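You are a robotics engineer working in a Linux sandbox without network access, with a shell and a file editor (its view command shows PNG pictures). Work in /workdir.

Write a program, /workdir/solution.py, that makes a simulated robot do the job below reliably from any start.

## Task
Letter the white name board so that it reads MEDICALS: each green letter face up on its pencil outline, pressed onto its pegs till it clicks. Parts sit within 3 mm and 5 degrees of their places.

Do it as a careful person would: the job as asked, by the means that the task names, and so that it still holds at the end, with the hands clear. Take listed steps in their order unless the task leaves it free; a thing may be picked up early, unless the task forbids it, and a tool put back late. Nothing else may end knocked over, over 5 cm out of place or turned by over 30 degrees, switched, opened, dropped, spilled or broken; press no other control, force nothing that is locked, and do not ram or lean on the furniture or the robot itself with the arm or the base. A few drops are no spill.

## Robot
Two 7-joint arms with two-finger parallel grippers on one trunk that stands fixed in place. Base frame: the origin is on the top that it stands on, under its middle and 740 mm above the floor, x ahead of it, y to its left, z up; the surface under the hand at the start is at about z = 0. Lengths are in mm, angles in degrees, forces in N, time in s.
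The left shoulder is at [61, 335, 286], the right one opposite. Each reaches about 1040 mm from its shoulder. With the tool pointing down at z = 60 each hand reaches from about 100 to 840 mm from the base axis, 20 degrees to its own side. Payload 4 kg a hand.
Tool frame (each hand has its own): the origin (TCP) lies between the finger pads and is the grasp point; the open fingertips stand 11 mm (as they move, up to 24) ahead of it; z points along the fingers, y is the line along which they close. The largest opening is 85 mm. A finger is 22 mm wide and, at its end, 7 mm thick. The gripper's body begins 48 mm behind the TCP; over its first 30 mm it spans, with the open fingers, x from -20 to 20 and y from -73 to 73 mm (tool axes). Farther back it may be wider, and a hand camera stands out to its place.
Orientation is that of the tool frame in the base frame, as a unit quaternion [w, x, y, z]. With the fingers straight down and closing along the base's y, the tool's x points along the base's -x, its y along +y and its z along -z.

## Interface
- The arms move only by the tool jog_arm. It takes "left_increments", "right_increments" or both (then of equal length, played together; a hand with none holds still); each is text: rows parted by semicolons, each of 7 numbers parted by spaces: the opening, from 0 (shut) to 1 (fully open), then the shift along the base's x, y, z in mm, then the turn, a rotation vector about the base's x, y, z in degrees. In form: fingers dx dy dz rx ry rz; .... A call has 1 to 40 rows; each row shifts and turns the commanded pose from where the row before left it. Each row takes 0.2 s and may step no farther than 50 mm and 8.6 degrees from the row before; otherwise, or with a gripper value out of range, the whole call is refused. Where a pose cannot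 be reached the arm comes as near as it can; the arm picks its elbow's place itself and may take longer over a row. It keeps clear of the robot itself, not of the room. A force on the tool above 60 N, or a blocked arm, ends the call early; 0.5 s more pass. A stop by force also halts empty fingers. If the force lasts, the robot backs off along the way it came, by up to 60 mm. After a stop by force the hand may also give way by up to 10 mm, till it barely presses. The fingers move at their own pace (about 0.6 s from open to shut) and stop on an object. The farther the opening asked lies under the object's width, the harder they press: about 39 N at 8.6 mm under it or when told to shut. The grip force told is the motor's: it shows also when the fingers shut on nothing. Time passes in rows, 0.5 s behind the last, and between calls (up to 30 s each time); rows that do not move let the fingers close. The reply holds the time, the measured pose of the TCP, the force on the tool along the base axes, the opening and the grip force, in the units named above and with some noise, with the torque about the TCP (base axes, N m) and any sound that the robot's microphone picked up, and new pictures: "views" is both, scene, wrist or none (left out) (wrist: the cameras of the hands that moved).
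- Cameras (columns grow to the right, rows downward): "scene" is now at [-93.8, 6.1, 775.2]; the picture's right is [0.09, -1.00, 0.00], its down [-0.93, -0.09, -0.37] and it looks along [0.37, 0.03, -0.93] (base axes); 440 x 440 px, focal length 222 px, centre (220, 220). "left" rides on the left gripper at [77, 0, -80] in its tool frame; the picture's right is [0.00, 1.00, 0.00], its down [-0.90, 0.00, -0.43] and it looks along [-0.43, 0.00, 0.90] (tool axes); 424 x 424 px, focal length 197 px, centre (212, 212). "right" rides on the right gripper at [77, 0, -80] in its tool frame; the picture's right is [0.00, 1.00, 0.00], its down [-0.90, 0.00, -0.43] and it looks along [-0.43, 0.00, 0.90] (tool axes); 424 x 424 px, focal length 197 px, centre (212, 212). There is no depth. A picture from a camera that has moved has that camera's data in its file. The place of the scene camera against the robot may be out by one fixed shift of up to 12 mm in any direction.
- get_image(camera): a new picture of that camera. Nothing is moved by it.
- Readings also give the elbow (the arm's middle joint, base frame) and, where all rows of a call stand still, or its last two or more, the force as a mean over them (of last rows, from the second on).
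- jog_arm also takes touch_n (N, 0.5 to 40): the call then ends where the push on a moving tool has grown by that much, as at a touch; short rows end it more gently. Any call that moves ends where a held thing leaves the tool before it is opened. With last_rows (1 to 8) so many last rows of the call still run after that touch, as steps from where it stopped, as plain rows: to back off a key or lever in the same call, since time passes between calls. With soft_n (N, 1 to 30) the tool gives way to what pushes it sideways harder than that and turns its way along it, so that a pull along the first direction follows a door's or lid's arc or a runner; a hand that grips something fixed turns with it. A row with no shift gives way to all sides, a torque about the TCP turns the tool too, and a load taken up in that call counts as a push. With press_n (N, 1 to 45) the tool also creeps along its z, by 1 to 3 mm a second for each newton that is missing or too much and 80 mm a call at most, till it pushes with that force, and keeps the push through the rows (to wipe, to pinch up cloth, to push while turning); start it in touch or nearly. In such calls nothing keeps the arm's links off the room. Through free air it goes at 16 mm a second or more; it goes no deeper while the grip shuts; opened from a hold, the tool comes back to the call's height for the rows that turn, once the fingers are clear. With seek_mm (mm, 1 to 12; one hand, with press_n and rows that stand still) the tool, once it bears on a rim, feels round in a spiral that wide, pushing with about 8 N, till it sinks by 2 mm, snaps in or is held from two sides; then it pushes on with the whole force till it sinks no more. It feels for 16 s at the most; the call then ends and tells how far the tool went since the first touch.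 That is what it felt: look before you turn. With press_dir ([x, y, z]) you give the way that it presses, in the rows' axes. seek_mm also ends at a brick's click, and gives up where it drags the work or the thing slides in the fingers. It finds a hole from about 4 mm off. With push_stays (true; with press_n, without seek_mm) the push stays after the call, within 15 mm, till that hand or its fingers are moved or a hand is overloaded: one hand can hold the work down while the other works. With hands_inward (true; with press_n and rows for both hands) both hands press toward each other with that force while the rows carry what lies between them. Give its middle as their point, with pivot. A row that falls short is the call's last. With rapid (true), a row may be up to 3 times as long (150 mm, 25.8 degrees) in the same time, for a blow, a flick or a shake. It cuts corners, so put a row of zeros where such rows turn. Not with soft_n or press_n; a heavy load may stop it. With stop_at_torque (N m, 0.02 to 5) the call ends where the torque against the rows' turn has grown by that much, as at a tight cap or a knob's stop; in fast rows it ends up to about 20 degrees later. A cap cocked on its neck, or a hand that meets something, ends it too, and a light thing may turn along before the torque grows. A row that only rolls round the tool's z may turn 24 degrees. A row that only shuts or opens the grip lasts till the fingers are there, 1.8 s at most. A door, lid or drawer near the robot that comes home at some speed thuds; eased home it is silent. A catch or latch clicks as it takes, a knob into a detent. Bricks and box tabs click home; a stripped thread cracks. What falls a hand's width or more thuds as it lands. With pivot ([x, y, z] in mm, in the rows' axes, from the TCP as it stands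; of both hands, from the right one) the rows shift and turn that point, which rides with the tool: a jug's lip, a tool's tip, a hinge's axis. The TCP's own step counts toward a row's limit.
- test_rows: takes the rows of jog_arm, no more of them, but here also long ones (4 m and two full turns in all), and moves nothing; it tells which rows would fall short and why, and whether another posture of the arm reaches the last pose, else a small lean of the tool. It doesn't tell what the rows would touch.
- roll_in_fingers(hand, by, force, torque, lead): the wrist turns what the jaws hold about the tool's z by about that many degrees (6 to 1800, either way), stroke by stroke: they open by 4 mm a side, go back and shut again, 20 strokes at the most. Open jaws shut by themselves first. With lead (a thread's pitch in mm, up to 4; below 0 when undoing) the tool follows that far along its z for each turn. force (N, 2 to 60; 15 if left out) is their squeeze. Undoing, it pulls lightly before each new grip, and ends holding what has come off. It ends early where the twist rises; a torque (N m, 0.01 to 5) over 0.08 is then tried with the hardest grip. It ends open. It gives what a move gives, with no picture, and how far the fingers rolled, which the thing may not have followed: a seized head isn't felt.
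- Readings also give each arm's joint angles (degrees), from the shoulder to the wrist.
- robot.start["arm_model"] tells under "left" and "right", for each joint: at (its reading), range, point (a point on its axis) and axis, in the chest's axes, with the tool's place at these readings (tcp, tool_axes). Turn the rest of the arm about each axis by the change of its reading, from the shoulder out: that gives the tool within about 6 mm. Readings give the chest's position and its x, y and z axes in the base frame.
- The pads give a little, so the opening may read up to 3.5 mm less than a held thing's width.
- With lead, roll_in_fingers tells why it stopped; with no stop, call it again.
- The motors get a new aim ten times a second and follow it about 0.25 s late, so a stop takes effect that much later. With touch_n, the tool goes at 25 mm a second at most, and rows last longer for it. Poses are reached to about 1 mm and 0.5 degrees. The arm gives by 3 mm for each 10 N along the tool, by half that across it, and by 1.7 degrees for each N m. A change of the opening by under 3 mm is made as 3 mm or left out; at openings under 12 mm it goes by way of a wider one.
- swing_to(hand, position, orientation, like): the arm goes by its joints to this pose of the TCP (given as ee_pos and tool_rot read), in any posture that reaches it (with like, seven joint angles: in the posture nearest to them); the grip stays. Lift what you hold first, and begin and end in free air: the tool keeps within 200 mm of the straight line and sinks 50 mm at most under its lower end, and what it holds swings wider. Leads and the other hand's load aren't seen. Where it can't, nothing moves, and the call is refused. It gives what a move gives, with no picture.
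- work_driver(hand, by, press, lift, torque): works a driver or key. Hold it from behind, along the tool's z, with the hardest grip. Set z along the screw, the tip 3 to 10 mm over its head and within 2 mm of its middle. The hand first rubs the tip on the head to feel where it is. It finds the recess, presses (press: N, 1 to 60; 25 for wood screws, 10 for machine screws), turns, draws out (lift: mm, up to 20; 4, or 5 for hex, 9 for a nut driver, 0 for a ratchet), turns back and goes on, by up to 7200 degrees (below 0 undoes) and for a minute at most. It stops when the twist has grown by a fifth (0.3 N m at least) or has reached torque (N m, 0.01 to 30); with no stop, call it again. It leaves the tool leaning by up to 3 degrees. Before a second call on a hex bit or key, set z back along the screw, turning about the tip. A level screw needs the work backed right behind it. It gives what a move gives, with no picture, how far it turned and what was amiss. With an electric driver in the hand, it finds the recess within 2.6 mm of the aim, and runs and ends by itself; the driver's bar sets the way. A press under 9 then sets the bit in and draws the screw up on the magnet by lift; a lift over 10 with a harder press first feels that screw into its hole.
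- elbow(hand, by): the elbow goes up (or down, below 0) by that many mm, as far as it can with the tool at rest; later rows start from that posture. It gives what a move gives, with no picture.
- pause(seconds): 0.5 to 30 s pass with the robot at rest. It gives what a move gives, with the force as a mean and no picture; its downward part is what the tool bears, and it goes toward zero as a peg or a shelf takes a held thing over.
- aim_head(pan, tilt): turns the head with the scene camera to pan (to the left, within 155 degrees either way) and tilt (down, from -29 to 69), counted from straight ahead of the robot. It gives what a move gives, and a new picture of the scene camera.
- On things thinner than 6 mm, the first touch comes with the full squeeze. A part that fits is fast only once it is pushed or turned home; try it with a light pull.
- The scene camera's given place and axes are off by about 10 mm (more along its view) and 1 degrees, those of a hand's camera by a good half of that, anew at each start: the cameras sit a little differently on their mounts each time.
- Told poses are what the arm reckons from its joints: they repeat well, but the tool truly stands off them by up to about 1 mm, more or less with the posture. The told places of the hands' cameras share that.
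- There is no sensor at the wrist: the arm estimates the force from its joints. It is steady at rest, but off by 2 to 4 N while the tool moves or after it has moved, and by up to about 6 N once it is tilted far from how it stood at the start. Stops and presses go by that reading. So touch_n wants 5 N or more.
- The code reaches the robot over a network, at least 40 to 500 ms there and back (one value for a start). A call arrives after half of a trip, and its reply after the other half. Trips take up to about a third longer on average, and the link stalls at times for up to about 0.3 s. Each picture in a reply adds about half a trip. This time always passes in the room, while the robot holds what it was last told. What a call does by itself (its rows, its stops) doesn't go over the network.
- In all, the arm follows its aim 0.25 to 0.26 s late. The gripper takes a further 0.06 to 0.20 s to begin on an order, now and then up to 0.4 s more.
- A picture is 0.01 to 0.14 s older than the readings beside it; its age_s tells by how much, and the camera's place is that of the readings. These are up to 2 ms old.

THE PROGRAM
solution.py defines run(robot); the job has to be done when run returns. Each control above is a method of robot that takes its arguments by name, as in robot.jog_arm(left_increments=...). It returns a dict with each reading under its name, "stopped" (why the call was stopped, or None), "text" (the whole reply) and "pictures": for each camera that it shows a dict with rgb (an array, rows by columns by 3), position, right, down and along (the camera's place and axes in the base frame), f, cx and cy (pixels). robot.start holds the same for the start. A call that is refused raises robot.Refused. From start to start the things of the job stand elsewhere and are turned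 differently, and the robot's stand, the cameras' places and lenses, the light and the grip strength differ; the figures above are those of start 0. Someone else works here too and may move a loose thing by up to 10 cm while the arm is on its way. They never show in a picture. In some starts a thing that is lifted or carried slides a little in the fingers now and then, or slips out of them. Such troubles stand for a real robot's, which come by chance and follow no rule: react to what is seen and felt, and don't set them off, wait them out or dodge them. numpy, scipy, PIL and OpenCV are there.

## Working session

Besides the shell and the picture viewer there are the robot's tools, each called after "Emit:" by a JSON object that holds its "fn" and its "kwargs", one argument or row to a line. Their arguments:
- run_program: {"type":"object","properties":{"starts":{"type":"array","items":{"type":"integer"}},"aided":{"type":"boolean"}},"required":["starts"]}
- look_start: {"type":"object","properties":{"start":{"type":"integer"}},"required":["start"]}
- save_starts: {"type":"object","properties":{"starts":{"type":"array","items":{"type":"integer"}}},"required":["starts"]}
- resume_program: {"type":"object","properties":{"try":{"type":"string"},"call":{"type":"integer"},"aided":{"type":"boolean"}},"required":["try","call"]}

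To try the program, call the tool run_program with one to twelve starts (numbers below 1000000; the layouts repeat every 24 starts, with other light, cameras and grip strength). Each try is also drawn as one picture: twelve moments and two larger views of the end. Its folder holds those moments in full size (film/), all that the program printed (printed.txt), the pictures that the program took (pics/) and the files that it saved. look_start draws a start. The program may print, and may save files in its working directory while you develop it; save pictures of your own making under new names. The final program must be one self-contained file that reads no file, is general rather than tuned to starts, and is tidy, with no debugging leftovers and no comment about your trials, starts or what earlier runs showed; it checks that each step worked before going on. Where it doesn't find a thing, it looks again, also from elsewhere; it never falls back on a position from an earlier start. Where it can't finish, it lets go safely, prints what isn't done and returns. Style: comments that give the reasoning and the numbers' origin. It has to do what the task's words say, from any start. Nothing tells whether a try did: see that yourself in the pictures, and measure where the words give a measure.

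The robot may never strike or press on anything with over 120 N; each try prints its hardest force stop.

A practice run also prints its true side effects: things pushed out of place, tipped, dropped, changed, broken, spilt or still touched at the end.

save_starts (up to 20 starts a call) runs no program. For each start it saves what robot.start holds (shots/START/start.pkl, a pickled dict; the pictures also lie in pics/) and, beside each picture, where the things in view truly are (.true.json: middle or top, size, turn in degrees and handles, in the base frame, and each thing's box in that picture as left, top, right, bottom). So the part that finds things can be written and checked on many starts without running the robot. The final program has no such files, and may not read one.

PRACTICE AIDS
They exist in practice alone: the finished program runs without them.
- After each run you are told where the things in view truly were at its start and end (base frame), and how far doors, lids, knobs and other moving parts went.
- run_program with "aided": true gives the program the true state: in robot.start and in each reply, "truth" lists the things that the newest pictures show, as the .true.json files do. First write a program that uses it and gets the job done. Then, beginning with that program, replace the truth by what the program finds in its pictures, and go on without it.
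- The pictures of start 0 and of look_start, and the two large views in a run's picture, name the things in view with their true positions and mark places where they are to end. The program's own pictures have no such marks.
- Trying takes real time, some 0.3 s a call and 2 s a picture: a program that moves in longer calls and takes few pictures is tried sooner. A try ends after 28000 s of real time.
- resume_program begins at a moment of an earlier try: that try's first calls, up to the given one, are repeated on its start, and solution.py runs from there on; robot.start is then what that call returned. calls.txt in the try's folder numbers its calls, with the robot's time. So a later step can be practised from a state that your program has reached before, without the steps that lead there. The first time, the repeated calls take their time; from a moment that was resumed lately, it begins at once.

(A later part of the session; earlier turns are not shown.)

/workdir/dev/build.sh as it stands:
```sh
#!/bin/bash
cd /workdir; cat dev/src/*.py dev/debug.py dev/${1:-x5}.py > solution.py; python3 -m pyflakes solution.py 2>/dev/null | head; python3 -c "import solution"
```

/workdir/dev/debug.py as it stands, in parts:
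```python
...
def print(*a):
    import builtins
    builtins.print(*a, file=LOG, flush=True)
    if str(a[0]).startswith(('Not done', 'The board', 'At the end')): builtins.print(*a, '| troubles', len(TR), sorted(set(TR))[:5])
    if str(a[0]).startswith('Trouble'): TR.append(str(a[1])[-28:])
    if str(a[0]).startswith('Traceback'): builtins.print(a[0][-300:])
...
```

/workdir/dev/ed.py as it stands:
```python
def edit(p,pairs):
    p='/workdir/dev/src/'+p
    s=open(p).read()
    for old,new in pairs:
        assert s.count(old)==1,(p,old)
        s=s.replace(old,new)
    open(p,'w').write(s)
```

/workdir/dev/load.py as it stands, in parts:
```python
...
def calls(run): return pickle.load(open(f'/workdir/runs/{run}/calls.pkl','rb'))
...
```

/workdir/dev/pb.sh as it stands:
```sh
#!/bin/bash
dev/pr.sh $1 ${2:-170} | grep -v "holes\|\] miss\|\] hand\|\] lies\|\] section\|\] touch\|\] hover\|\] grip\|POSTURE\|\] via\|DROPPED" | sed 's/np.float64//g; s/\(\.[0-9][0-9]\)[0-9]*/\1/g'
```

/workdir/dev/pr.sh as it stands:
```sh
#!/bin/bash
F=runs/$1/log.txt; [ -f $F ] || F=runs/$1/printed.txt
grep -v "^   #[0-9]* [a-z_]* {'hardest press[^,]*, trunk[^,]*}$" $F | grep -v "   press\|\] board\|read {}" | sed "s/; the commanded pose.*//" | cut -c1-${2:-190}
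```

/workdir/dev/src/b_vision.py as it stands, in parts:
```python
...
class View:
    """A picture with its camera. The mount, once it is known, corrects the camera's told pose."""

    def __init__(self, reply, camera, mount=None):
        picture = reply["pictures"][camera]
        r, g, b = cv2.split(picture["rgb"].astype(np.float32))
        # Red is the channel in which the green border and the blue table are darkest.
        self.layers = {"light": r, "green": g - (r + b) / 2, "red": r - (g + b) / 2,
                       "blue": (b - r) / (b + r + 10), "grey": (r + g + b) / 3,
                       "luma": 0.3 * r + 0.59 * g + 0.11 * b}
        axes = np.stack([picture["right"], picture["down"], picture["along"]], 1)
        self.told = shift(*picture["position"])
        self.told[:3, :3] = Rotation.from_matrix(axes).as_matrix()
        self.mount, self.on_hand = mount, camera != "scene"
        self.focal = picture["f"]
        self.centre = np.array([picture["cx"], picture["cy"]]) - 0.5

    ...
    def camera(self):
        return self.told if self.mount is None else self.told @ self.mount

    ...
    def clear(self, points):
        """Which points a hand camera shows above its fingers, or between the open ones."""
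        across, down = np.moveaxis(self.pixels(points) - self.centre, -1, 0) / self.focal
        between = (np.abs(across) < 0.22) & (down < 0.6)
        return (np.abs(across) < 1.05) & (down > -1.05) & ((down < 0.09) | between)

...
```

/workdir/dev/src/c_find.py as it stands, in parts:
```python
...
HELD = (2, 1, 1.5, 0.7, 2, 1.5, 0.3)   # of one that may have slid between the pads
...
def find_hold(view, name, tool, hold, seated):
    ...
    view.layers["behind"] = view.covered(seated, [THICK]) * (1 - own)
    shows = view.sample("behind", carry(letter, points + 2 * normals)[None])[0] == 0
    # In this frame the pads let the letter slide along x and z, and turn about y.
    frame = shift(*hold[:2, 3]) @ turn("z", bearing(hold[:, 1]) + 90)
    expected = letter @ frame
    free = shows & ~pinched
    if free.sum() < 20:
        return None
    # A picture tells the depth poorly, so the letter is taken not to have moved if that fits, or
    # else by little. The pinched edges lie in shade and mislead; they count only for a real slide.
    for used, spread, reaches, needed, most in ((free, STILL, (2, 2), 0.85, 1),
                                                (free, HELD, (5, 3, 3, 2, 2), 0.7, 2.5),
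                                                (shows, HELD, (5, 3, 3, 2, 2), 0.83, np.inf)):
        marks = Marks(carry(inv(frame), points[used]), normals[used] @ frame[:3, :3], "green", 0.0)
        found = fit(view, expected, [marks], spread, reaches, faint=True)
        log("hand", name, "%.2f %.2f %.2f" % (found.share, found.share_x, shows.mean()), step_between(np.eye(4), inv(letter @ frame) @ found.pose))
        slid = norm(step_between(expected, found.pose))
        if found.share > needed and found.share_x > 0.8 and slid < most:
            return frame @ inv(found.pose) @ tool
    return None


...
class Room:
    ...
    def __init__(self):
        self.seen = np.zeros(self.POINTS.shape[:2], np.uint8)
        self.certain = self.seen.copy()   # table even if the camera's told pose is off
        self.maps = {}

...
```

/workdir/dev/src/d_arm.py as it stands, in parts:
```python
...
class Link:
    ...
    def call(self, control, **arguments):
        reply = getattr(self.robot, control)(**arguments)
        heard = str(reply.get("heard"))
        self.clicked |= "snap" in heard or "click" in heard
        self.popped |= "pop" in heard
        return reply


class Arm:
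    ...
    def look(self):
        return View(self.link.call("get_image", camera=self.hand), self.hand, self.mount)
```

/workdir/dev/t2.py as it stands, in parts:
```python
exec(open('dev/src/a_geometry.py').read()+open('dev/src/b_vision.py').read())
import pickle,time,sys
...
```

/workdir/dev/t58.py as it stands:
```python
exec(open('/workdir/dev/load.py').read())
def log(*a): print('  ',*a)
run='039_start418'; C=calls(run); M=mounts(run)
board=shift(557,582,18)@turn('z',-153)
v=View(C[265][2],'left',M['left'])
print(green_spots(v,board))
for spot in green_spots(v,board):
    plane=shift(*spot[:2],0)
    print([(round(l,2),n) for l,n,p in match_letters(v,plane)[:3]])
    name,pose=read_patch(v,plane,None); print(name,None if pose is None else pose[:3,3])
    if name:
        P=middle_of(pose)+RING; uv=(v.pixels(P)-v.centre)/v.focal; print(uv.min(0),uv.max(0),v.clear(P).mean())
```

View /workdir/dev/v.png

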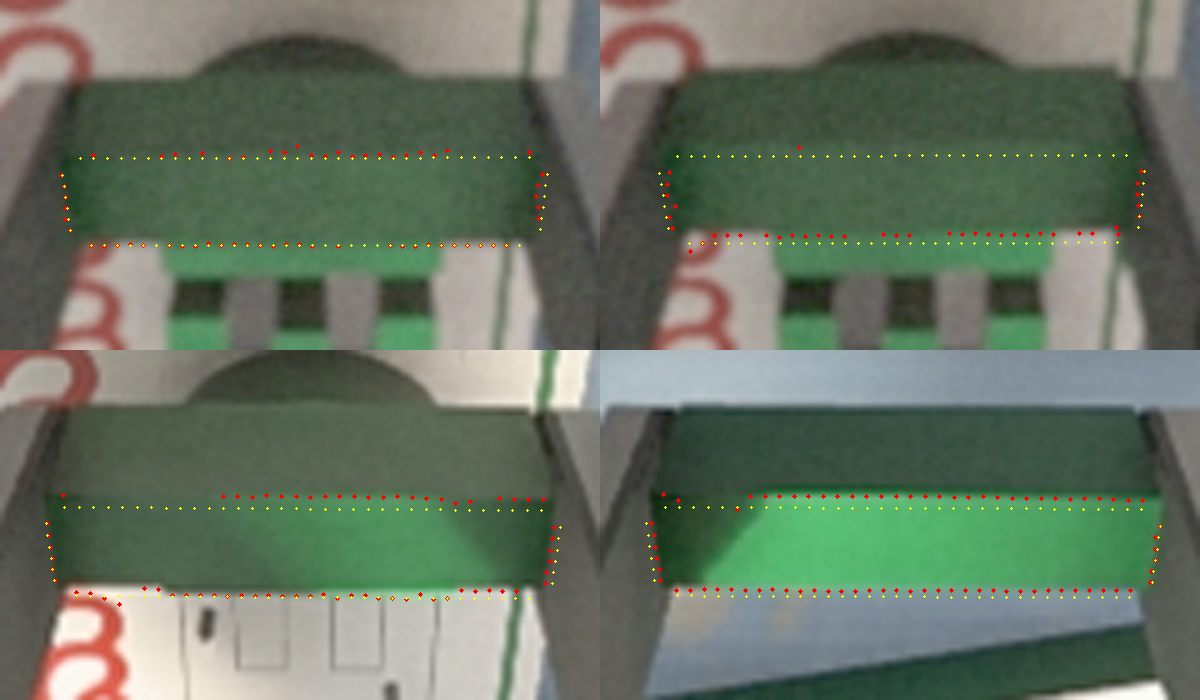

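```bash
cd /workdir; cp -r dev/src dev/src_039; python3 - <<'E'
exec(open('/workdir/dev/ed.py').read())
edit('b_vision.py',[
('''    def __init__(self, reply, camera, mount=None):
''','''    def __init__(self, reply, camera, mount=None, opening=0.0):
'''),
('''        self.mount, self.on_hand = mount, camera != "scene"
''','''        self.mount, self.opening, self.on_hand = mount, opening, camera != "scene"
'''),
('''        between = (np.abs(across) < 0.22) & (down < 0.6)
''','''        # The fingertips are 125 mm from the camera. Narrower fingers are over their letter anyway.
        between = (np.abs(across) < max(self.opening, 55) / 2 / 125) & (down < 0.6)
'''),
])
edit('d_arm.py',[
('''        return View(self.link.call("get_image", camera=self.hand), self.hand, self.mount)
''','''        reply = self.link.call("get_image", camera=self.hand)
        return View(reply, self.hand, self.mount, self.width)
'''),
])
edit('c_find.py',[
('''    # A picture tells the depth poorly, so the letter is taken not to have moved if that fits, or
''','''    # The I has only two edges that count, and the hand's shadow can blot out most of one.
    enough = 0.45 if name == "I" else 0.7
    # A picture tells the depth poorly, so the letter is taken not to have moved if that fits, or
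'''),
('''(free, HELD, (5, 3, 3, 2, 2), 0.7, 2.5),''','''(free, HELD, (5, 3, 3, 2, 2), enough, 2.5),'''),
('''found.share_x > 0.8 and slid < most''','''found.share_x > min(needed + 0.1, 0.8) and slid < most'''),
])
E
sed -i "s/View(C\[265\]\[2\],'left',M\['left'\])/View(C[265][2],'left',M['left'],85)/" dev/t58.py; python3 dev/t58.py | sed -n 2,4p; cat dev/x6.py; cat dev/src/e_grips.py
```

```text
[(np.float32(0.95), 'L'), (np.float32(0.74), 'E'), (np.float32(0.71), 'l')]
L [873.69 559.76   0.  ]
[-0.06 -0.04] [0.24 0.25] 1.0
class Dropper:
    def __init__(s, robot):
        s._r = robot; s.start = robot.start; s.Refused = robot.Refused; s.last = robot.start; s.left = 6
        s.rng = np.random.default_rng(int(abs(robot.start['left_ee_pos'][0]) * 10 + robot.start['pictures']['scene']['rgb'].sum()))
    def __getattr__(s, name):
        def call(**kw):
            h = kw.get('hand')
            if name == 'swing_to' and s.left and 8 < s.last[h + '_grip_width'] < 70 and s.last[h + '_finger_force'] > 8 and s.rng.random() < 0.4:
                f = min(1.0, s.rng.uniform(0.4, 1.15))
                q = np.array(s.last[h + '_joint angles']); q = q + f * (np.array(kw['like']) - q)
                P = Arm(Link(s), h, None).forward(q)
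                try:
                    r = s._r.swing_to(hand=h, position=P[:3, 3].tolist(), like=q.tolist(), orientation=np.roll(Rotation.from_matrix(P[:3, :3]).as_quat(), 1).tolist())
                except s._r.Refused:
                    r = None
                if r is not None:
                    s.left -= 1
                    w = (r[h + '_grip_width'] + 8) / 85; d = s.rng.normal(size=2) * 5
                    s._r.jog_arm(**{h + '_increments': ';'.join(['%.3f %.2f %.2f 0 0 0 0' % (w, *d)] * 3)})
                    r = dict(s._r.jog_arm(**{h + '_increments': ';'.join(['0 0 0 0 0 0 0'] * 4)}))
                    r['stopped'] = 'DROPPED: the held thing left the tool'
                    print('   DROP at', r[h + '_ee_pos'])
                    s.last = r
                    return r
            r = getattr(s._r, name)(**kw)
            if 'left_grip_width' in r: s.last = r
            return r
        return call
_run = recorded(run)
def run(robot): _run(Dropper(robot))


# ---------------------------------------------------------------- grips

# The point of a letter between the pads, the camera's heading there, the width between the pads,
# and the cost of pressing the letter home in this grip (infinite: only fit for moving it about).
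Grip = namedtuple("Grip", "x y heading width pressing")

# Across its height a letter is gripped where its top and bottom edges face each other, as near
# as can be to the middle between its two pegs. The fingers then stay out of the row of letters.
GRIP_X = {"M": 18, "E": -2, "D": -7, "I": 0, "C": 2.5, "A": -9, "L": -9, "S": 0}


def grips_of(name):
    grips = [Grip(GRIP_X[name], 0, heading, 54, 2 if name == "M" else 0) for heading in (0, 180)]
    if name == "M":
        # Its notches leave only the stems to grip that way, far from the middle. By its sides it
        # is held squarely, but a finger then needs the room that the E will take.
        grips += [Grip(0, 0, heading, 52, 0) for heading in (90, 270)]
    for heading in range(15, 180, 15):
        u, v, _ = carry(turn("z", -heading), FACES[name].points).T
        for middle in sorted(range(-12, 13, 2), key=abs):
            under, beside = np.abs(u - middle) < 8, np.abs(u - middle) < 18
            low, high = v[beside].min(), v[beside].max()
            touches = u[under & (v < low + 0.5)], u[under & (v > high - 0.5)]
            # The two pads have to touch nearly opposite each other, or the letter twists out.
            if all(map(len, touches)) and max(map(min, touches)) - min(map(max, touches)) < 7:
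                x, y, _ = carry(turn("z", heading), (middle, (low + high) / 2, 0))
                grips += [Grip(x, y, heading + flip, high - low, np.inf) for flip in (0, 180)]
                break
    return grips


GRIPS = {name: grips_of(name) for name in WORD}
# The camera keeps 30 mm off the table down to a tilt of -38, the gripper's body up to 62.
PRESS_TILTS = (0, 10, 20, -10, -20)
TILTS = PRESS_TILTS + (-30, -38, 32, 44, 54, 62)
SLACK = 11.0   # by which the fingers are opened wider than a letter
PRESS_OPENING = 35.0
BLOCKED = 20.0   # the cost of a grip for which a finger has no room


def hold_for(grip, tilt, clearance):
    """The tool's pose in a letter's frame, with its fingertips that far above the letter's back."""
    sin, cos = np.sin(np.radians(tilt)), np.cos(np.radians(tilt))
    # A finger is 22 mm wide; tilted, it meets the letter with a corner that lies ahead of the TCP.
    height = clearance + tip_ahead(grip.width) * cos + 11 * abs(sin)
    return (shift(grip.x, grip.y, height) @ turn("z", grip.heading) @ shift(-9 * sin)
            @ pointing(0, tilt))


def fingertips(grip):
    """A point in each open finger, 10 mm from its end, in tool axes."""
    middle = (grip.width + SLACK + 12) / 2
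    return [(0, side * middle, tip_ahead(grip.width) - 10) for side in (-1, 1)]


def grips_at_rest(name, rolls):
    """A letter's grips as seen from above, when it is that many quarter turns from face up."""
    if rolls == 1:
        # By its ends, or by face and back. On its edge, any letter but the I is up to 61 mm long.
        ends = 54 if name == "I" else 62
        return [Grip(0, 0, heading, THICK if heading % 180 else ends, np.inf)
                for heading in (0, 90, 180, 270)]
    if rolls == 2:
        return [grip._replace(x=-grip.x, heading=180 - grip.heading) for grip in GRIPS[name]]
    return GRIPS[name]


# A letter on its side is gripped at a tilt of -30 and set down, a quarter turn later, at 60.
# The TCP lies where a corner of the fingertips stays 2 mm above the table both times.
ROLL_HOLD = shift(-18.6, 0, 21.7) @ pointing(0, 60)
# A letter that lies face down is gripped at -38 and let go just over the table at 84, as low as
# the gripper's body allows. It is then 32 degrees past upright, and tips onto its back.
TIPPING = shift(z=42) @ pointing(0, 84)


def turnings(name, rolls):
    """The ways to turn a letter face up: the grip, the hold, and its pose when it is let go."""
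    if rolls == 1:
        yield grips_at_rest(name, 1)[0], ROLL_HOLD, UPRIGHT
    if rolls == 2:
        for grip in grips_at_rest(name, 2):
            hold = inv(FACE_DOWN) @ hold_for(grip, -38, 3.0)
            yield grip, hold, TIPPING @ inv(hold)


# Seat is the letter's place on the board, or None if it is to be set down, in the resting pose.
Plan = namedtuple("Plan", "cost arm name grip hold seat resting")


def seats_of(name):
    """A letter's place in the board's frame; the I and the S are the same upside down."""
    return [place_of(name) @ turn("z", flip) for flip in ((0, 180) if name in "IS" else (0,))]
```

```bash
cd /workdir; dev/build.sh x6
```

```text
(no output)
```

Emit:
{"fn": "run_program", "kwargs": {
  "starts": [324,325,326,327,328,329,330,331,332,333,334,335],
  "aided": true
}}

```text
start 324: the program ran to its end; ended at 740 s after 361 calls; force stops 1, the hardest at 60 N; side effects: none; picture: runs/040_start324/film.png
truly, at the start (base frame, mm): name board middle [230.0, -31.0, 13.0], turned 94.0 degrees; letter m middle [395.0, -130.0, 8.0], turned -13.0 degrees; letter e middle [470.0, -211.0, 8.0], turned -85.0 degrees; letter d middle [212.0, 308.0, 8.0], turned 101.0 degrees; letter i middle [494.0, -43.0, 7.0], turned -126.0 degrees; letter c middle [564.0, -314.0, 8.0], turned 166.0 degrees; letter a middle [518.0, 253.0, 8.0], turned -124.0 degrees; letter l middle [305.0, 317.0, 8.0], turned -169.0 degrees; letter s middle [424.0, 180.0, 8.0], turned -20.0 degrees; insulating tape middle [660.0, -190.0, 10.0], turned 90.0 degrees; cross screwdriver middle [348.0, -405.0, 15.0], turned -180.0 degrees; spring clamp middle [670.0, 181.0, 12.0], turned -110.0 degrees; steel parts dish middle [640.0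, -20.0, 21.0], turned 90.0 degrees; duct tape middle [640.0, 380.0, 24.0], turned 90.0 degrees; name slat middle [468.0, -540.0, 6.0], turned -90.0 degrees; hours slat middle [406.0, -550.0, 6.0], turned -90.0 degrees
truly, at the end (base frame, mm): name board middle [230.0, -32.0, 13.0], turned 94.0 degrees; letter m middle [261.0, -199.0, 26.0], turned 94.0 degrees; letter e middle [257.0, -141.0, 26.0], turned 94.0 degrees; letter d middle [254.0, -88.0, 26.0], turned 93.0 degrees; letter i middle [251.0, -47.0, 26.0], turned -86.0 degrees; letter c middle [249.0, -7.0, 26.0], turned 93.0 degrees; letter a middle [245.0, 46.0, 26.0], turned 93.0 degrees; letter l middle [242.0, 98.0, 26.0], turned 93.0 degrees; letter s middle [239.0, 144.0, 26.0], turned -86.0 degrees
The board reads MEDICALS. | troubles 9 ["didn't get where it was sent", 'e right hand lost its letter', 'he left hand lost its letter', 't be made out in the fingers']

start 325: the program ran to its end; ended at 852 s after 360 calls; force stops 0; side effects: none; picture: runs/040_start325/film.png
truly, at the start (base frame, mm): name board middle [166.0, 24.0, 13.0], turned 98.0 degrees; letter m middle [284.0, 404.0, 8.0], turned 158.0 degrees; letter e middle [269.0, -289.0, 8.0], turned 128.0 degrees; letter d middle [472.0, 182.0, 8.0], turned 50.0 degrees; letter i middle [400.0, -165.0, 7.0], turned -87.0 degrees; letter c middle [421.0, -245.0, 8.0], turned 90.0 degrees; letter a middle [350.0, 125.0, 8.0], turned -162.0 degrees; letter l middle [390.0, 229.0, 8.0], turned 163.0 degrees; letter s middle [171.0, 316.0, 8.0], turned 22.0 degrees; spring clamp middle [620.0, 231.0, 12.0], turned -110.0 degrees; steel parts dish middle [590.0, 30.0, 21.0], turned 90.0 degrees;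 insulating tape middle [610.0, -140.0, 10.0], turned 90.0 degrees; cross screwdriver middle [298.0, -355.0, 15.0], turned -180.0 degrees; duct tape middle [590.0, 430.0, 24.0], turned 90.0 degrees
truly, at the end (base frame, mm): name board middle [166.0, 24.0, 13.0], turned 98.0 degrees; letter m middle [211.0, -141.0, 26.0], turned 98.0 degrees; letter e middle [202.0, -83.0, 26.0], turned 98.0 degrees; letter d middle [195.0, -31.0, 26.0], turned 98.0 degrees; letter i middle [189.0, 10.0, 26.0], turned -82.0 degrees; letter c middle [183.0, 50.0, 26.0], turned 98.0 degrees; letter a middle [175.0, 103.0, 26.0], turned 98.0 degrees; letter l middle [167.0, 154.0, 26.0], turned 98.0 degrees; letter s middle [161.0, 200.0, 26.0], turned -82.0 degrees
The board reads MEDICALS. | troubles 6 ['e right hand lost its letter', 'he left hand lost its letter']

start 326: the program ran to its end; ended at 694 s after 336 calls; force stops 0; side effects: none; picture: runs/040_start326/film.png
truly, at the start (base frame, mm): name board middle [269.0, -48.0, 13.0], turned -87.0 degrees; letter m middle [421.0, 28.0, 8.0], turned -128.0 degrees; letter e middle [506.0, -153.0, 8.0], turned -89.0 degrees; letter d middle [536.0, 204.0, 8.0], turned -130.0 degrees; letter i middle [435.0, -166.0, 7.0], turned 15.0 degrees; letter c middle [469.0, -287.0, 8.0], turned 113.0 degrees; letter a middle [507.0, -74.0, 8.0], turned 166.0 degrees; letter l middle [399.0, 230.0, 8.0], turned -65.0 degrees; letter s middle [432.0, 115.0, 8.0], turned -2.0 degrees; cross screwdriver middle [348.0, -405.0, 15.0], turned -180.0 degrees; insulating tape middle [660.0, -190.0, 10.0], turned 90.0 degrees; spring clamp middle [670.0, 181.0, 12.0], turned -110.0 degrees; name slat middle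 [468.0, -540.0, 6.0], turned -90.0 degrees; steel parts dish middle [640.0, -20.0, 21.0], turned 90.0 degrees; hours slat middle [406.0, -550.0, 6.0], turned -90.0 degrees; duct tape middle [640.0, 380.0, 24.0], turned 90.0 degrees
truly, at the end (base frame, mm): name board middle [269.0, -47.0, 13.0], turned -87.0 degrees; letter m middle [242.0, 121.0, 26.0], turned -87.0 degrees; letter e middle [245.0, 63.0, 26.0], turned -87.0 degrees; letter d middle [247.0, 10.0, 26.0], turned -88.0 degrees; letter i middle [249.0, -32.0, 26.0], turned 92.0 degrees; letter c middle [251.0, -72.0, 26.0], turned -87.0 degrees; letter a middle [253.0, -125.0, 26.0], turned -88.0 degrees; letter l middle [255.0, -177.0, 26.0], turned -88.0 degrees; letter s middle [257.0, -223.0, 26.0], turned -87.0 degrees
The board reads MEDICALS. | troubles 7 ["didn't get where it was sent", 'e right hand lost its letter', 'he left hand lost its letter']

start 327: the program ran to its end; ended at 601 s after 270 calls; force stops 0; side effects: none; picture: runs/040_start327/film.png
truly, at the start (base frame, mm): name board middle [294.0, -94.0, 13.0], turned -89.0 degrees; letter m middle [396.0, 203.0, 8.0], turned 45.0 degrees; letter e middle [519.0, -106.0, 8.0], turned -97.0 degrees; letter d middle [327.0, 351.0, 8.0], turned 127.0 degrees; letter i middle [430.0, -208.0, 7.0], turned 159.0 degrees; letter c middle [437.0, -303.0, 8.0], turned 66.0 degrees; letter a middle [569.0, -313.0, 8.0], turned 143.0 degrees; letter l middle [442.0, 52.0, 8.0], turned 176.0 degrees; letter s middle [441.0, 324.0, 8.0], turned 156.0 degrees; steel parts dish middle [640.0, -20.0, 21.0], turned 90.0 degrees; cross screwdriver middle [348.0, -405.0, 15.0], turned -180.0 degrees; spring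 clamp middle [670.0, 181.0, 12.0], turned -110.0 degrees; insulating tape middle [660.0, -190.0, 10.0], turned 90.0 degrees; name slat middle [468.0, -540.0, 6.0], turned -90.0 degrees; hours slat middle [406.0, -550.0, 6.0], turned -90.0 degrees; duct tape middle [640.0, 380.0, 24.0], turned 90.0 degrees
truly, at the end (base frame, mm): name board middle [294.0, -94.0, 13.0], turned -89.0 degrees; letter m middle [272.0, 75.0, 26.0], turned -89.0 degrees; letter e middle [272.0, 17.0, 26.0], turned -89.0 degrees; letter d middle [273.0, -36.0, 26.0], turned -89.0 degrees; letter i middle [274.0, -77.0, 26.0], turned -89.0 degrees; letter c middle [275.0, -117.0, 26.0], turned -89.0 degrees; letter a middle [276.0, -171.0, 26.0], turned -89.0 degrees; letter l middle [276.0, -223.0, 26.0], turned -89.0 degrees; letter s middle [277.0, -269.0, 26.0], turned 91.0 degrees
The board reads MEDICALS. | troubles 3 ['he left hand lost its letter', "ingers didn't close on the E"]

start 328: the program ran to its end; ended at 1332 s after 602 calls; force stops 0; side effects: none; picture: runs/040_start328/film.png
truly, at the start (base frame, mm): name board middle [274.0, 111.0, 13.0], turned -93.0 degrees; letter m middle [417.0, 158.0, 8.0], turned -108.0 degrees; letter e middle [456.0, -29.0, 8.0], turned 65.0 degrees; letter d middle [505.0, 244.0, 8.0], turned 73.0 degrees; letter i middle [410.0, 66.0, 7.0], turned -170.0 degrees; letter c middle [373.0, -184.0, 8.0], turned 151.0 degrees; letter a middle [491.0, -123.0, 8.0], turned -155.0 degrees; letter l middle [474.0, 463.0, 8.0], turned 160.0 degrees; letter s middle [427.0, 287.0, 8.0], turned -152.0 degrees; cross screwdriver middle [348.0, -255.0, 15.0], turned -180.0 degrees; insulating tape middle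 [660.0, -40.0, 10.0], turned 90.0 degrees; steel parts dish middle [640.0, 130.0, 21.0], turned 90.0 degrees; spring clamp middle [670.0, 331.0, 12.0], turned -110.0 degrees; name slat middle [468.0, -390.0, 6.0], turned -90.0 degrees; hours slat middle [406.0, -400.0, 6.0], turned -90.0 degrees
truly, at the end (base frame, mm): name board middle [273.0, 111.0, 13.0], turned -94.0 degrees; letter m middle [264.0, 281.0, 26.0], turned -94.0 degrees; letter e middle [260.0, 223.0, 26.0], turned -94.0 degrees; letter d middle [257.0, 170.0, 26.0], turned -94.0 degrees; letter i middle [475.0, 120.0, 8.0], turned 38.0 degrees; letter c middle [252.0, 89.0, 26.0], turned -94.0 degrees; letter a middle [249.0, 36.0, 26.0], turned -94.0 degrees; letter l middle [245.0, -16.0, 26.0], turned -94.0 degrees; letter s middle [242.0, -62.0, 26.0], turned 86.0 degrees
Not done: I | troubles 15 ["didn't get where it was sent", 'e right hand lost its letter', 'he left hand lost its letter']

start 329: the program ran to its end; ended at 817 s after 364 calls; force stops 1, the hardest at 60 N; side effects: none; picture: runs/040_start329/film.png
truly, at the start (base frame, mm): name board middle [177.0, -14.0, 13.0], turned -81.0 degrees; letter m middle [512.0, 180.0, 8.0], turned -165.0 degrees; letter e middle [408.0, -227.0, 8.0], turned -61.0 degrees; letter d middle [515.0, -50.0, 8.0], turned -100.0 degrees; letter i middle [425.0, -28.0, 7.0], turned 45.0 degrees; letter c middle [340.0, -7.0, 8.0], turned 93.0 degrees; letter a middle [357.0, 96.0, 8.0], turned 102.0 degrees; letter l middle [330.0, 285.0, 8.0], turned -53.0 degrees; letter s middle [475.0, 358.0, 8.0], turned 109.0 degrees; spring clamp middle [670.0, 181.0, 12.0], turned -110.0 degrees; duct tape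 middle [640.0, 380.0, 24.0], turned 90.0 degrees; steel parts dish middle [640.0, -20.0, 21.0], turned 90.0 degrees
truly, at the end (base frame, mm): name board middle [177.0, -13.0, 13.0], turned -81.0 degrees; letter m middle [130.0, 151.0, 26.0], turned -81.0 degrees; letter e middle [139.0, 93.0, 26.0], turned -81.0 degrees; letter d middle [148.0, 41.0, 26.0], turned -81.0 degrees; letter i middle [154.0, 0.0, 26.0], turned 99.0 degrees; letter c middle [161.0, -39.0, 26.0], turned -81.0 degrees; letter a middle [169.0, -92.0, 26.0], turned -81.0 degrees; letter l middle [177.0, -144.0, 26.0], turned -81.0 degrees; letter s middle [185.0, -189.0, 26.0], turned 99.0 degrees
The board reads MEDICALS. | troubles 8 ["didn't get where it was sent", 'e right hand lost its letter']

start 330: the program ran to its end; ended at 875 s after 383 calls; force stops 0; side effects: none; picture: runs/040_start330/film.png
truly, at the start (base frame, mm): name board middle [241.0, 51.0, 13.0], turned -91.0 degrees; letter m middle [490.0, 201.0, 8.0], turned 32.0 degrees; letter e middle [518.0, -191.0, 8.0], turned 109.0 degrees; letter d middle [420.0, 312.0, 8.0], turned -179.0 degrees; letter i middle [461.0, -113.0, 7.0], turned -4.0 degrees; letter c middle [234.0, -243.0, 8.0], turned 36.0 degrees; letter a middle [356.0, -130.0, 8.0], turned -176.0 degrees; letter l middle [229.0, 424.0, 8.0], turned -95.0 degrees; letter s middle [427.0, 92.0, 8.0], turned -59.0 degrees; insulating tape middle [610.0, -140.0, 10.0], turned 90.0 degrees; steel parts dish middle [590.0, 30.0, 21.0], turned 90.0 degrees; spring clamp middle [620.0, 231.0, 12.0], turned -110.0 degrees; cross screwdriver middle [298.0, -355.0, 15.0], turned -180.0 degrees; name slat middle [418.0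, -490.0, 6.0], turned -90.0 degrees; leaflet middle [582.0, -580.0, 133.0], turned -90.0 degrees; hours slat middle [356.0, -500.0, 6.0], turned -90.0 degrees
truly, at the end (base frame, mm): name board middle [241.0, 52.0, 13.0], turned -91.0 degrees; letter m middle [223.0, 222.0, 26.0], turned -91.0 degrees; letter e middle [223.0, 164.0, 26.0], turned -91.0 degrees; letter d middle [222.0, 111.0, 26.0], turned -90.0 degrees; letter i middle [221.0, 69.0, 26.0], turned 89.0 degrees; letter c middle [221.0, 29.0, 26.0], turned -90.0 degrees; letter a middle [220.0, -24.0, 26.0], turned -91.0 degrees; letter l middle [220.0, -76.0, 26.0], turned -91.0 degrees; letter s middle [219.0, -123.0, 26.0], turned -90.0 degrees
The board reads MEDICALS. | troubles 12 ['I slipped out of the fingers', "didn't get where it was sent", 'e right hand lost its letter', 'he left hand lost its letter', 't be made out in the fingers']

start 331: the program ran to its end; ended at 1572 s after 618 calls; force stops 0; side effects: bench dish was pushed out of place; picture: runs/040_start331/film.png
truly, at the start (base frame, mm): name board middle [179.0, 25.0, 13.0], turned -90.0 degrees; letter m middle [322.0, 78.0, 8.0], turned -85.0 degrees; letter e middle [343.0, -145.0, 8.0], turned 11.0 degrees; letter d middle [259.0, 345.0, 8.0], turned 31.0 degrees; letter i middle [407.0, 27.0, 7.0], turned -32.0 degrees; letter c middle [336.0, -242.0, 8.0], turned -109.0 degrees; letter a middle [368.0, -51.0, 8.0], turned -84.0 degrees; letter l middle [333.0, 278.0, 8.0], turned 176.0 degrees; letter s middle [430.0, 163.0, 8.0], turned -161.0 degrees; insulating tape middle [560.0, -140.0, 10.0], turned 90.0 degrees; spring clamp middle [570.0, 231.0, 12.0], turned -110.0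 degrees; steel parts dish middle [540.0, 30.0, 21.0], turned 90.0 degrees; duct tape middle [540.0, 430.0, 24.0], turned 90.0 degrees; cross screwdriver middle [248.0, -355.0, 15.0], turned -180.0 degrees; name slat middle [368.0, -490.0, 6.0], turned -90.0 degrees; leaflet middle [532.0, -580.0, 133.0], turned -90.0 degrees
truly, at the end (base frame, mm): name board middle [179.0, 25.0, 13.0], turned -90.0 degrees; letter m middle [158.0, 194.0, 26.0], turned -90.0 degrees; letter e middle [159.0, 136.0, 26.0], turned -90.0 degrees; letter d middle [159.0, 83.0, 26.0], turned -90.0 degrees; letter i middle [487.0, -73.0, 21.0], turned -39.0 degrees; letter c middle [159.0, 2.0, 26.0], turned -90.0 degrees; letter a middle [159.0, -52.0, 26.0], turned -90.0 degrees; letter l middle [159.0, -104.0, 26.0], turned -90.0 degrees; letter s middle [159.0, -150.0, 26.0], turned 90.0 degrees
Not done: I | troubles 14 ["didn't get where it was sent", 'e right hand lost its letter', 'he left hand lost its letter', "ingers didn't close on the C"]

start 332: the program ran to its end; ended at 590 s after 286 calls; force stops 0; side effects: none; picture: runs/040_start332/film.png
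truly, at the start (base frame, mm): name board middle [211.0, -53.0, 13.0], turned 88.0 degrees; letter m middle [407.0, -202.0, 8.0], turned 39.0 degrees; letter e middle [367.0, -25.0, 8.0], turned 92.0 degrees; letter d middle [360.0, 180.0, 8.0], turned 170.0 degrees; letter i middle [200.0, -360.0, 7.0], turned 116.0 degrees; letter c middle [338.0, -288.0, 8.0], turned 116.0 degrees; letter a middle [336.0, -104.0, 8.0], turned -77.0 degrees; letter l middle [464.0, 64.0, 8.0], turned -164.0 degrees; letter s middle [326.0, 319.0, 8.0], turned 145.0 degrees; insulating tape middle [560.0, -240.0, 10.0], turned 90.0 degrees; spring clamp middle [570.0, 131.0, 12.0], turned -110.0 degrees; steel parts dish middle [540.0, -70.0, 21.0], turned 90.0 degrees; duct tape middle [540.0, 330.0, 24.0], turned 90.0 degrees; cross screwdriver middle [248.0, -455.0, 15.0], turned -180.0 degrees; name slat middle [368.0, -590.0, 6.0], turned -90.0 degrees
truly, at the end (base frame, mm): name board middle [212.0, -54.0, 13.0], turned 88.0 degrees; letter m middle [226.0, -223.0, 26.0], turned 88.0 degrees; letter e middle [228.0, -165.0, 26.0], turned 88.0 degrees; letter d middle [230.0, -112.0, 26.0], turned 88.0 degrees; letter i middle [231.0, -71.0, 26.0], turned -92.0 degrees; letter c middle [232.0, -31.0, 26.0], turned 88.0 degrees; letter a middle [234.0, 23.0, 26.0], turned 88.0 degrees; letter l middle [235.0, 75.0, 26.0], turned 88.0 degrees; letter s middle [237.0, 121.0, 26.0], turned 88.0 degrees
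The board reads MEDICALS. | troubles 5 ["didn't get where it was sent", 'e right hand lost its letter', "ingers didn't close on the L"]

start 333: the program ran to its end; ended at 681 s after 278 calls; force stops 0; side effects: none; picture: runs/040_start333/film.png
truly, at the start (base frame, mm): name board middle [237.0, 93.0, 13.0], turned -80.0 degrees; letter m middle [455.0, 107.0, 8.0], turned -62.0 degrees; letter e middle [447.0, -155.0, 8.0], turned -170.0 degrees; letter d middle [483.0, 291.0, 8.0], turned 27.0 degrees; letter i middle [497.0, 17.0, 7.0], turned -146.0 degrees; letter c middle [559.0, -170.0, 8.0], turned 77.0 degrees; letter a middle [397.0, -20.0, 8.0], turned 129.0 degrees; letter l middle [336.0, 439.0, 8.0], turned -99.0 degrees; letter s middle [435.0, 201.0, 8.0], turned 138.0 degrees; cross screwdriver middle [348.0, -305.0, 15.0], turned -180.0 degrees; insulating tape middle [660.0, -90.0, 10.0], turned 90.0 degrees; name slat middle [468.0, -440.0, 6.0], turned -90.0 degrees; hours slat middle [406.0, -450.0, 6.0], turned -90.0 degrees; steel parts dish middle [640.0, 80.0, 21.0], turned 90.0 degrees; spring clamp middle [670.0, 281.0, 12.0], turned -110.0 degrees; door sign board middle [293.0, -490.0, 12.0], turned -90.0 degrees
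truly, at the end (base frame, mm): name board middle [239.0, 93.0, 13.0], turned -81.0 degrees; letter m middle [194.0, 257.0, 26.0], turned -81.0 degrees; letter e middle [203.0, 200.0, 26.0], turned -81.0 degrees; letter d middle [211.0, 148.0, 26.0], turned -82.0 degrees; letter i middle [217.0, 107.0, 26.0], turned -81.0 degrees; letter c middle [223.0, 67.0, 26.0], turned -81.0 degrees; letter a middle [231.0, 14.0, 26.0], turned -81.0 degrees; letter l middle [239.0, -37.0, 26.0], turned -82.0 degrees; letter s middle [246.0, -83.0, 26.0], turned 99.0 degrees
The board reads MEDICALS. | troubles 5 ['e right hand lost its letter', 'he left hand lost its letter']

start 334: the program ran to its end; ended at 1301 s after 594 calls; force stops 0; side effects: none; picture: runs/040_start334/film.png
truly, at the start (base frame, mm): name board middle [255.0, -87.0, 13.0], turned 102.0 degrees; letter m middle [514.0, 48.0, 8.0], turned -159.0 degrees; letter e middle [597.0, -274.0, 8.0], turned -162.0 degrees; letter d middle [381.0, 351.0, 8.0], turned -58.0 degrees; letter i middle [474.0, -85.0, 7.0], turned -159.0 degrees; letter c middle [448.0, -326.0, 8.0], turned 104.0 degrees; letter a middle [487.0, -206.0, 8.0], turned 88.0 degrees; letter l middle [297.0, 242.0, 8.0], turned 15.0 degrees; letter s middle [493.0, 190.0, 8.0], turned -113.0 degrees; steel parts dish middle [640.0, -20.0, 21.0], turned 90.0 degrees; cross screwdriver middle [348.0, -405.0, 15.0], turned -180.0 degrees; spring clamp middle [670.0, 181.0, 12.0], turned -110.0 degrees; insulating tape middle [660.0, -190.0, 10.0], turned 90.0 degrees; name slat middle [468.0, -540.0, 6.0], turned -90.0 degrees; hours slat middle [406.0, -550.0, 6.0], turned -90.0 degrees; duct tape middle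 [640.0, 380.0, 24.0], turned 90.0 degrees
truly, at the end (base frame, mm): name board middle [253.0, -86.0, 13.0], turned 102.0 degrees; letter m middle [306.0, -248.0, 26.0], turned 102.0 degrees; letter e middle [295.0, -191.0, 26.0], turned 101.0 degrees; letter d middle [284.0, -139.0, 26.0], turned 102.0 degrees; letter i middle [647.0, -153.0, 7.0], turned -64.0 degrees; letter c middle [268.0, -59.0, 26.0], turned 101.0 degrees; letter a middle [257.0, -7.0, 26.0], turned 101.0 degrees; letter l middle [246.0, 44.0, 26.0], turned 102.0 degrees; letter s middle [237.0, 89.0, 26.0], turned 101.0 degrees
Not done: I | troubles 7 ['e right hand lost its letter', 'he left hand lost its letter', "ingers didn't close on the A"]

start 335: the program ran to its end; ended at 1181 s after 515 calls; force stops 0; side effects: none; picture: runs/040_start335/film.png
truly, at the start (base frame, mm): name board middle [297.0, 134.0, 13.0], turned -88.0 degrees; letter m middle [439.0, 88.0, 8.0], turned -84.0 degrees; letter e middle [456.0, -178.0, 8.0], turned 17.0 degrees; letter d middle [517.0, 258.0, 8.0], turned 153.0 degrees; letter i middle [284.0, -136.0, 7.0], turned 104.0 degrees; letter c middle [494.0, 169.0, 8.0], turned 91.0 degrees; letter a middle [461.0, -78.0, 8.0], turned 172.0 degrees; letter l middle [428.0, 273.0, 8.0], turned -67.0 degrees; letter s middle [450.0, 3.0, 8.0], turned -166.0 degrees; cross screwdriver middle [348.0, -255.0, 15.0], turned -180.0 degrees; name slat middle [468.0, -390.0, 6.0], turned -90.0 degrees; hours slat middle [406.0, -400.0, 6.0], turned -90.0 degrees; leaflet middle [632.0, -480.0, 133.0], turned -90.0 degrees; steel parts dish middle [640.0, 130.0, 21.0], turned 90.0 degrees; door sign board middle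 [293.0, -440.0, 12.0], turned -90.0 degrees; insulating tape middle [660.0, -40.0, 10.0], turned 90.0 degrees
truly, at the end (base frame, mm): name board middle [297.0, 135.0, 13.0], turned -88.0 degrees; letter m middle [271.0, 303.0, 26.0], turned -88.0 degrees; letter e middle [273.0, 245.0, 26.0], turned -88.0 degrees; letter d middle [275.0, 192.0, 26.0], turned -88.0 degrees; letter i middle [276.0, 150.0, 26.0], turned -88.0 degrees; letter c middle [522.0, 64.0, 21.0], turned 103.0 degrees; letter a middle [279.0, 57.0, 26.0], turned -88.0 degrees; letter l middle [281.0, 5.0, 26.0], turned -88.0 degrees; letter s middle [283.0, -41.0, 26.0], turned -88.0 degrees
Not done: C | troubles 7 ['C slipped out of the fingers', "didn't get where it was sent", 'he left hand lost its letter', "ingers didn't close on the C"]
```

```bash
cd /workdir; dev/pb.sh 040_start328 140 | grep -v "read\|BOARD\|footprint" | tail -75
```

```text
[103 t229] PLAN M left 1.82 Grip(x=0, y=0, heading=90, width=52, pressing=0) True tilt -10
   #119 jog_arm {'heard': 'snap'}
[123 t264] PLAN E left 2.23 Grip(x=-2, y=0, heading=0, width=54, pressing=0) True tilt -10
   DROP at [324.1, 148.9, 94.8]
Trouble: the left hand lost its letter
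[134 t293] PLAN E right 2.47 Grip(x=-2, y=0, heading=180, width=54, pressing=0) True tilt 0
[138 t304] PLAN E right 5.0 Grip(x=(-6.12e-16), y=(-10.0), heading=90, width=(37.94), pressing=in
[141 t312] PLAN E right 9.57 Grip(x=-2, y=0, heading=180, width=54, pressing=0) True tilt 0
   #159 jog_arm {'heard': 'snap'}
[163 t354] PLAN I right 3.93 Grip(x=0, y=0, heading=0, width=54, pressing=inf) False tilt 60
[169 t368] spot [525.  25.   0.] 20.0
   DROP at [265.9, 27.5, 125.6]
Trouble: the right hand lost its letter
[179 t398] PLAN L left 0.86 Grip(x=-9, y=0, heading=0, width=54, pressing=0) True tilt 0
   DROP at [296.2, -8.3, 95.3]
Trouble: the left hand lost its letter
[190 t434] PLAN L right 0.6 Grip(x=-9, y=0, heading=180, width=54, pressing=0) True tilt 0
   DROP at [229.1, -18.6, 99.6]
Trouble: the right hand lost its letter
[202 t463] PLAN L right 8.4 Grip(x=-9, y=0, heading=180, width=54, pressing=0) True tilt 0
   #216 jog_arm {'stopped': 'stopped in row 2 (right hand): it sank and bears again, or is held from two sides
[216 t492] seek L [-1.59 -2.67 -1.69  0.05  0.04  0.09] 2.9 t: 491.5
   #220 jog_arm {'heard': 'snap'}
[224 t502] PLAN I right 25.58 Grip(x=0, y=0, heading=0, width=54, pressing=0) False tilt 0
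[232 t516] PLAN I right 26.08 Grip(x=(-0.0), y=(0.0), heading=165, width=(54.17), pressing=inf) F
Trouble: the right hand didn't get where it was sent
[242 t538] PLAN I left 26.1 Grip(x=0, y=0, heading=0, width=54, pressing=0) False tilt 0
Trouble: the left hand didn't get where it was sent
[251 t561] PLAN I left 27.7 Grip(x=0, y=0, heading=180, width=54, pressing=0) False tilt 0
[257 t580] PLAN I left 27.78 Grip(x=(-0.0), y=(0.0), heading=90, width=(12.54), pressing=inf) Fal
Trouble: the left hand didn't get where it was sent
[265 t595] PLAN I left 28.28 Grip(x=0, y=0, heading=0, width=54, pressing=0) False tilt 20
[271 t605] PLAN I left 28.4 Grip(x=0, y=0, heading=180, width=54, pressing=0) False tilt 0
Trouble: the left hand didn't get where it was sent
[279 t629] PLAN I right 28.55 Grip(x=(-0.0), y=(0.0), heading=90, width=(12.54), pressing=inf) Fa
Trouble: the right hand didn't get where it was sent
[290 t658] PLAN I right 27.97 Grip(x=(-0.0), y=(0.0), heading=-90, width=(12.54), pressing=inf) F
Trouble: the right hand didn't get where it was sent
[304 t701] PLAN I right 28.35 Grip(x=0, y=0, heading=180, width=54, pressing=0) False tilt -20
[316 t731] PLAN I left 26.64 Grip(x=(-0.0), y=(0.0), heading=-15, width=(54.17), pressing=inf) Fa
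[320 t743] PLAN I left 28.78 Grip(x=0, y=0, heading=90, width=16.0, pressing=inf) False tilt 0
[326 t755] PLAN I left 26.23 Grip(x=(-0.0), y=(0.0), heading=165, width=(54.17), pressing=inf) Fa
[332 t772] PLAN I left 26.73 Grip(x=(-0.0), y=(0.0), heading=-15, width=(54.17), pressing=inf) Fa
Trouble: the left hand didn't get where it was sent
[340 t792] PLAN I left 26.94 Grip(x=(-0.0), y=(0.0), heading=165, width=(54.17), pressing=inf) Fa
[346 t809] PLAN I left 27.0 Grip(x=(-0.0), y=(0.0), heading=-15, width=(54.17), pressing=inf) Fal
Trouble: the left hand didn't get where it was sent
[354 t825] PLAN I left 27.07 Grip(x=(-0.0), y=(0.0), heading=165, width=(54.17), pressing=inf) Fa
[360 t838] PLAN I left 27.64 Grip(x=(-0.0), y=(0.0), heading=165, width=(54.17), pressing=inf) Fa
Trouble: the left hand didn't get where it was sent
[368 t860] PLAN I right 27.69 Grip(x=(-0.0), y=(0.0), heading=165, width=(54.17), pressing=inf) F
[377 t879] PLAN I right 27.72 Grip(x=0, y=0, heading=180, width=54, pressing=0) False tilt -20
[383 t895] spot [425.   0.  16.] -140.0
[387 t903] down [0.16 0.38 4.01 0.04 0.03 0.15]
[389 t906] PLAN I right 0.0 Grip(x=(-0.0), y=(0.0), heading=165, width=(54.17), pressing=inf) Fal
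[396 t922] spot [480.62  84.73  42.49] -128.08
   DROP at [531.7, -40.8, 76.9]
Trouble: the right hand lost its letter
[403 t942] PLAN I right 6.0 Grip(x=0, y=0, heading=0, width=54, pressing=inf) False tilt 90
[409 t956] spot [548.61 -82.88   6.25] 80.0
[413 t969] down [ 0.2  -0.6  -0.35 -0.01 -0.16  0.02]
[415 t972] PLAN I right 0.0 Grip(x=0, y=0, heading=0, width=54, pressing=inf) False tilt 60
[421 t985] spot [525.   0.   0.] 20.0
   DROP at [498.2, 154.1, 221.9]
Trouble: the right hand lost its letter
[427 t999] PLAN I left 1.24 Grip(x=0, y=0, heading=0, width=54, pressing=inf) False tilt 60
[445 t1032] leads [[244.0, -436.0], [630.0, -20.0], [456.0, 136.0], [284.0, 260.0], [274.0, 110.0], [265.0, -39.0]]
[465 t1072] leads [[244.0, -436.0], [630.0, -20.0], [457.0, 135.0], [186.0, 220.0], [282.0, 261.0], [273.0, 111.0], [264.0, -38.0]]
[486 t1109] leads [[244.0, -436.0], [630.0, -20.0], [457.0, 134.0], [283.0, 261.0], [274.0, 112.0], [265.0, -38.0]]
[506 t1159] leads [[244.0, -436.0], [632.0, -21.0], [456.0, 135.0], [283.0, 261.0], [274.0, 111.0], [265.0, -39.0]]
[526 t1210] leads [[244.0, -435.0], [631.0, -20.0], [456.0, 136.0], [282.0, 261.0], [274.0, 111.0], [265.0, -38.0]]
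[546 t1246] leads [[244.0, -436.0], [629.0, -19.0], [456.0, 136.0], [666.0, -37.0], [283.0, 261.0], [274.0, 112.0], [265.0, -38.0]]
[569 t1294] leads [[244.0, -436.0], [631.0, -20.0], [456.0, 136.0], [258.0, -476.0], [283.0, 261.0], [274.0, 111.0], [265.0, -38.0]]
[590 t1331] leads [[244.0, -436.0], [631.0, -21.0], [458.0, 135.0], [283.0, 261.0], [274.0, 111.0], [265.0, -38.0]]
Not done: I
```

```bash
cd /workdir; grep -v "hardest press" runs/040_start328/log.txt | sed -n '/^\[427 t999\] PLAN/,/^\[486/p' | grep -v "lies\|\] board\|via" | cut -c1-150 | head -50; python3 - <<'E'
import pickle, numpy as np
c=pickle.load(open('runs/040_start328/calls.pkl','rb'))
for i in range(420,600):
    n,kw,r=c[i]
    if n=='get_image':
        p=r['pictures'][kw['camera']]
        e=np.array(p['position']);a=np.array(p['along']); t=e+a*(10-e[2])/a[2]
        if np.linalg.norm(t[:2]-(470,120))<80: print(i,e.round(),t.round(),[ (x['middle'],x.get('turn')) for x in r['truth'] if x['name']=='letter i'])
E
```

```text
[427 t999] PLAN I left 1.24 Grip(x=0, y=0, heading=0, width=54, pressing=inf) False tilt 60
[431 t1008] section 1.32
[431 t1008] holes I 0.57
[431 t1008] read {'I': ([474.2, 121.3, 16.0], 180)}
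[431 t1008] hover I [  5.44   9.47   9.75 -55.94  70.51  -0.67]
[434 t1013] section 0.18
[434 t1013] holes I 0.41
[434 t1013] read {'I': ([474.1, 121.9, 16.0], 180)}
[436 t1016] read {}
[439 t1022] read {}
[445 t1032] leads [[244.0, -436.0], [630.0, -20.0], [456.0, 136.0], [284.0, 260.0], [274.0, 110.0], [265.0, -39.0]]
[447 t1037] read {}
[450 t1046] section 1.21
[450 t1046] holes I -0.21
[450 t1046] read {}
[452 t1049] read {}
[454 t1052] section 0.28
[454 t1052] holes I 0.46
[454 t1052] read {'I': ([476.2, 119.1, 16.0], 180)}
[456 t1056] section 0.43
[456 t1056] holes I 0.35
[456 t1056] read {}
[459 t1064] read {}
[465 t1072] leads [[244.0, -436.0], [630.0, -20.0], [457.0, 135.0], [186.0, 220.0], [282.0, 261.0], [273.0, 111.0], [264.0, -38.0]]
[467 t1077] section 1.12
[467 t1077] holes I 0.55
[467 t1077] read {}
[469 t1080] section 0.44
[469 t1080] holes I 0.38
[469 t1080] read {}
[471 t1082] section 0.22
[471 t1082] holes I 0.09
[471 t1082] read {}
[473 t1085] read {}
[475 t1088] section 0.5
[475 t1088] holes I 0.44
[475 t1088] read {'I': ([474.3, 121.3, 16.0], 180)}
[477 t1092] read {}
[480 t1100] read {}
   POSTURE [-11.   -1.5 -10.6  79.3  -0.2  89.9   0.3] [ 0.   -1.6   0.   79.46  0.   90.14 -0.  ]
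[486 t1109] leads [[244.0, -436.0], [630.0, -20.0], [457.0, 134.0], [283.0, 261.0], [274.0, 112.0], [265.0, -38.0]]Traceback (most recent call last):
  File "<stdin>", line 8, in <module>
KeyError: 'middle'
```

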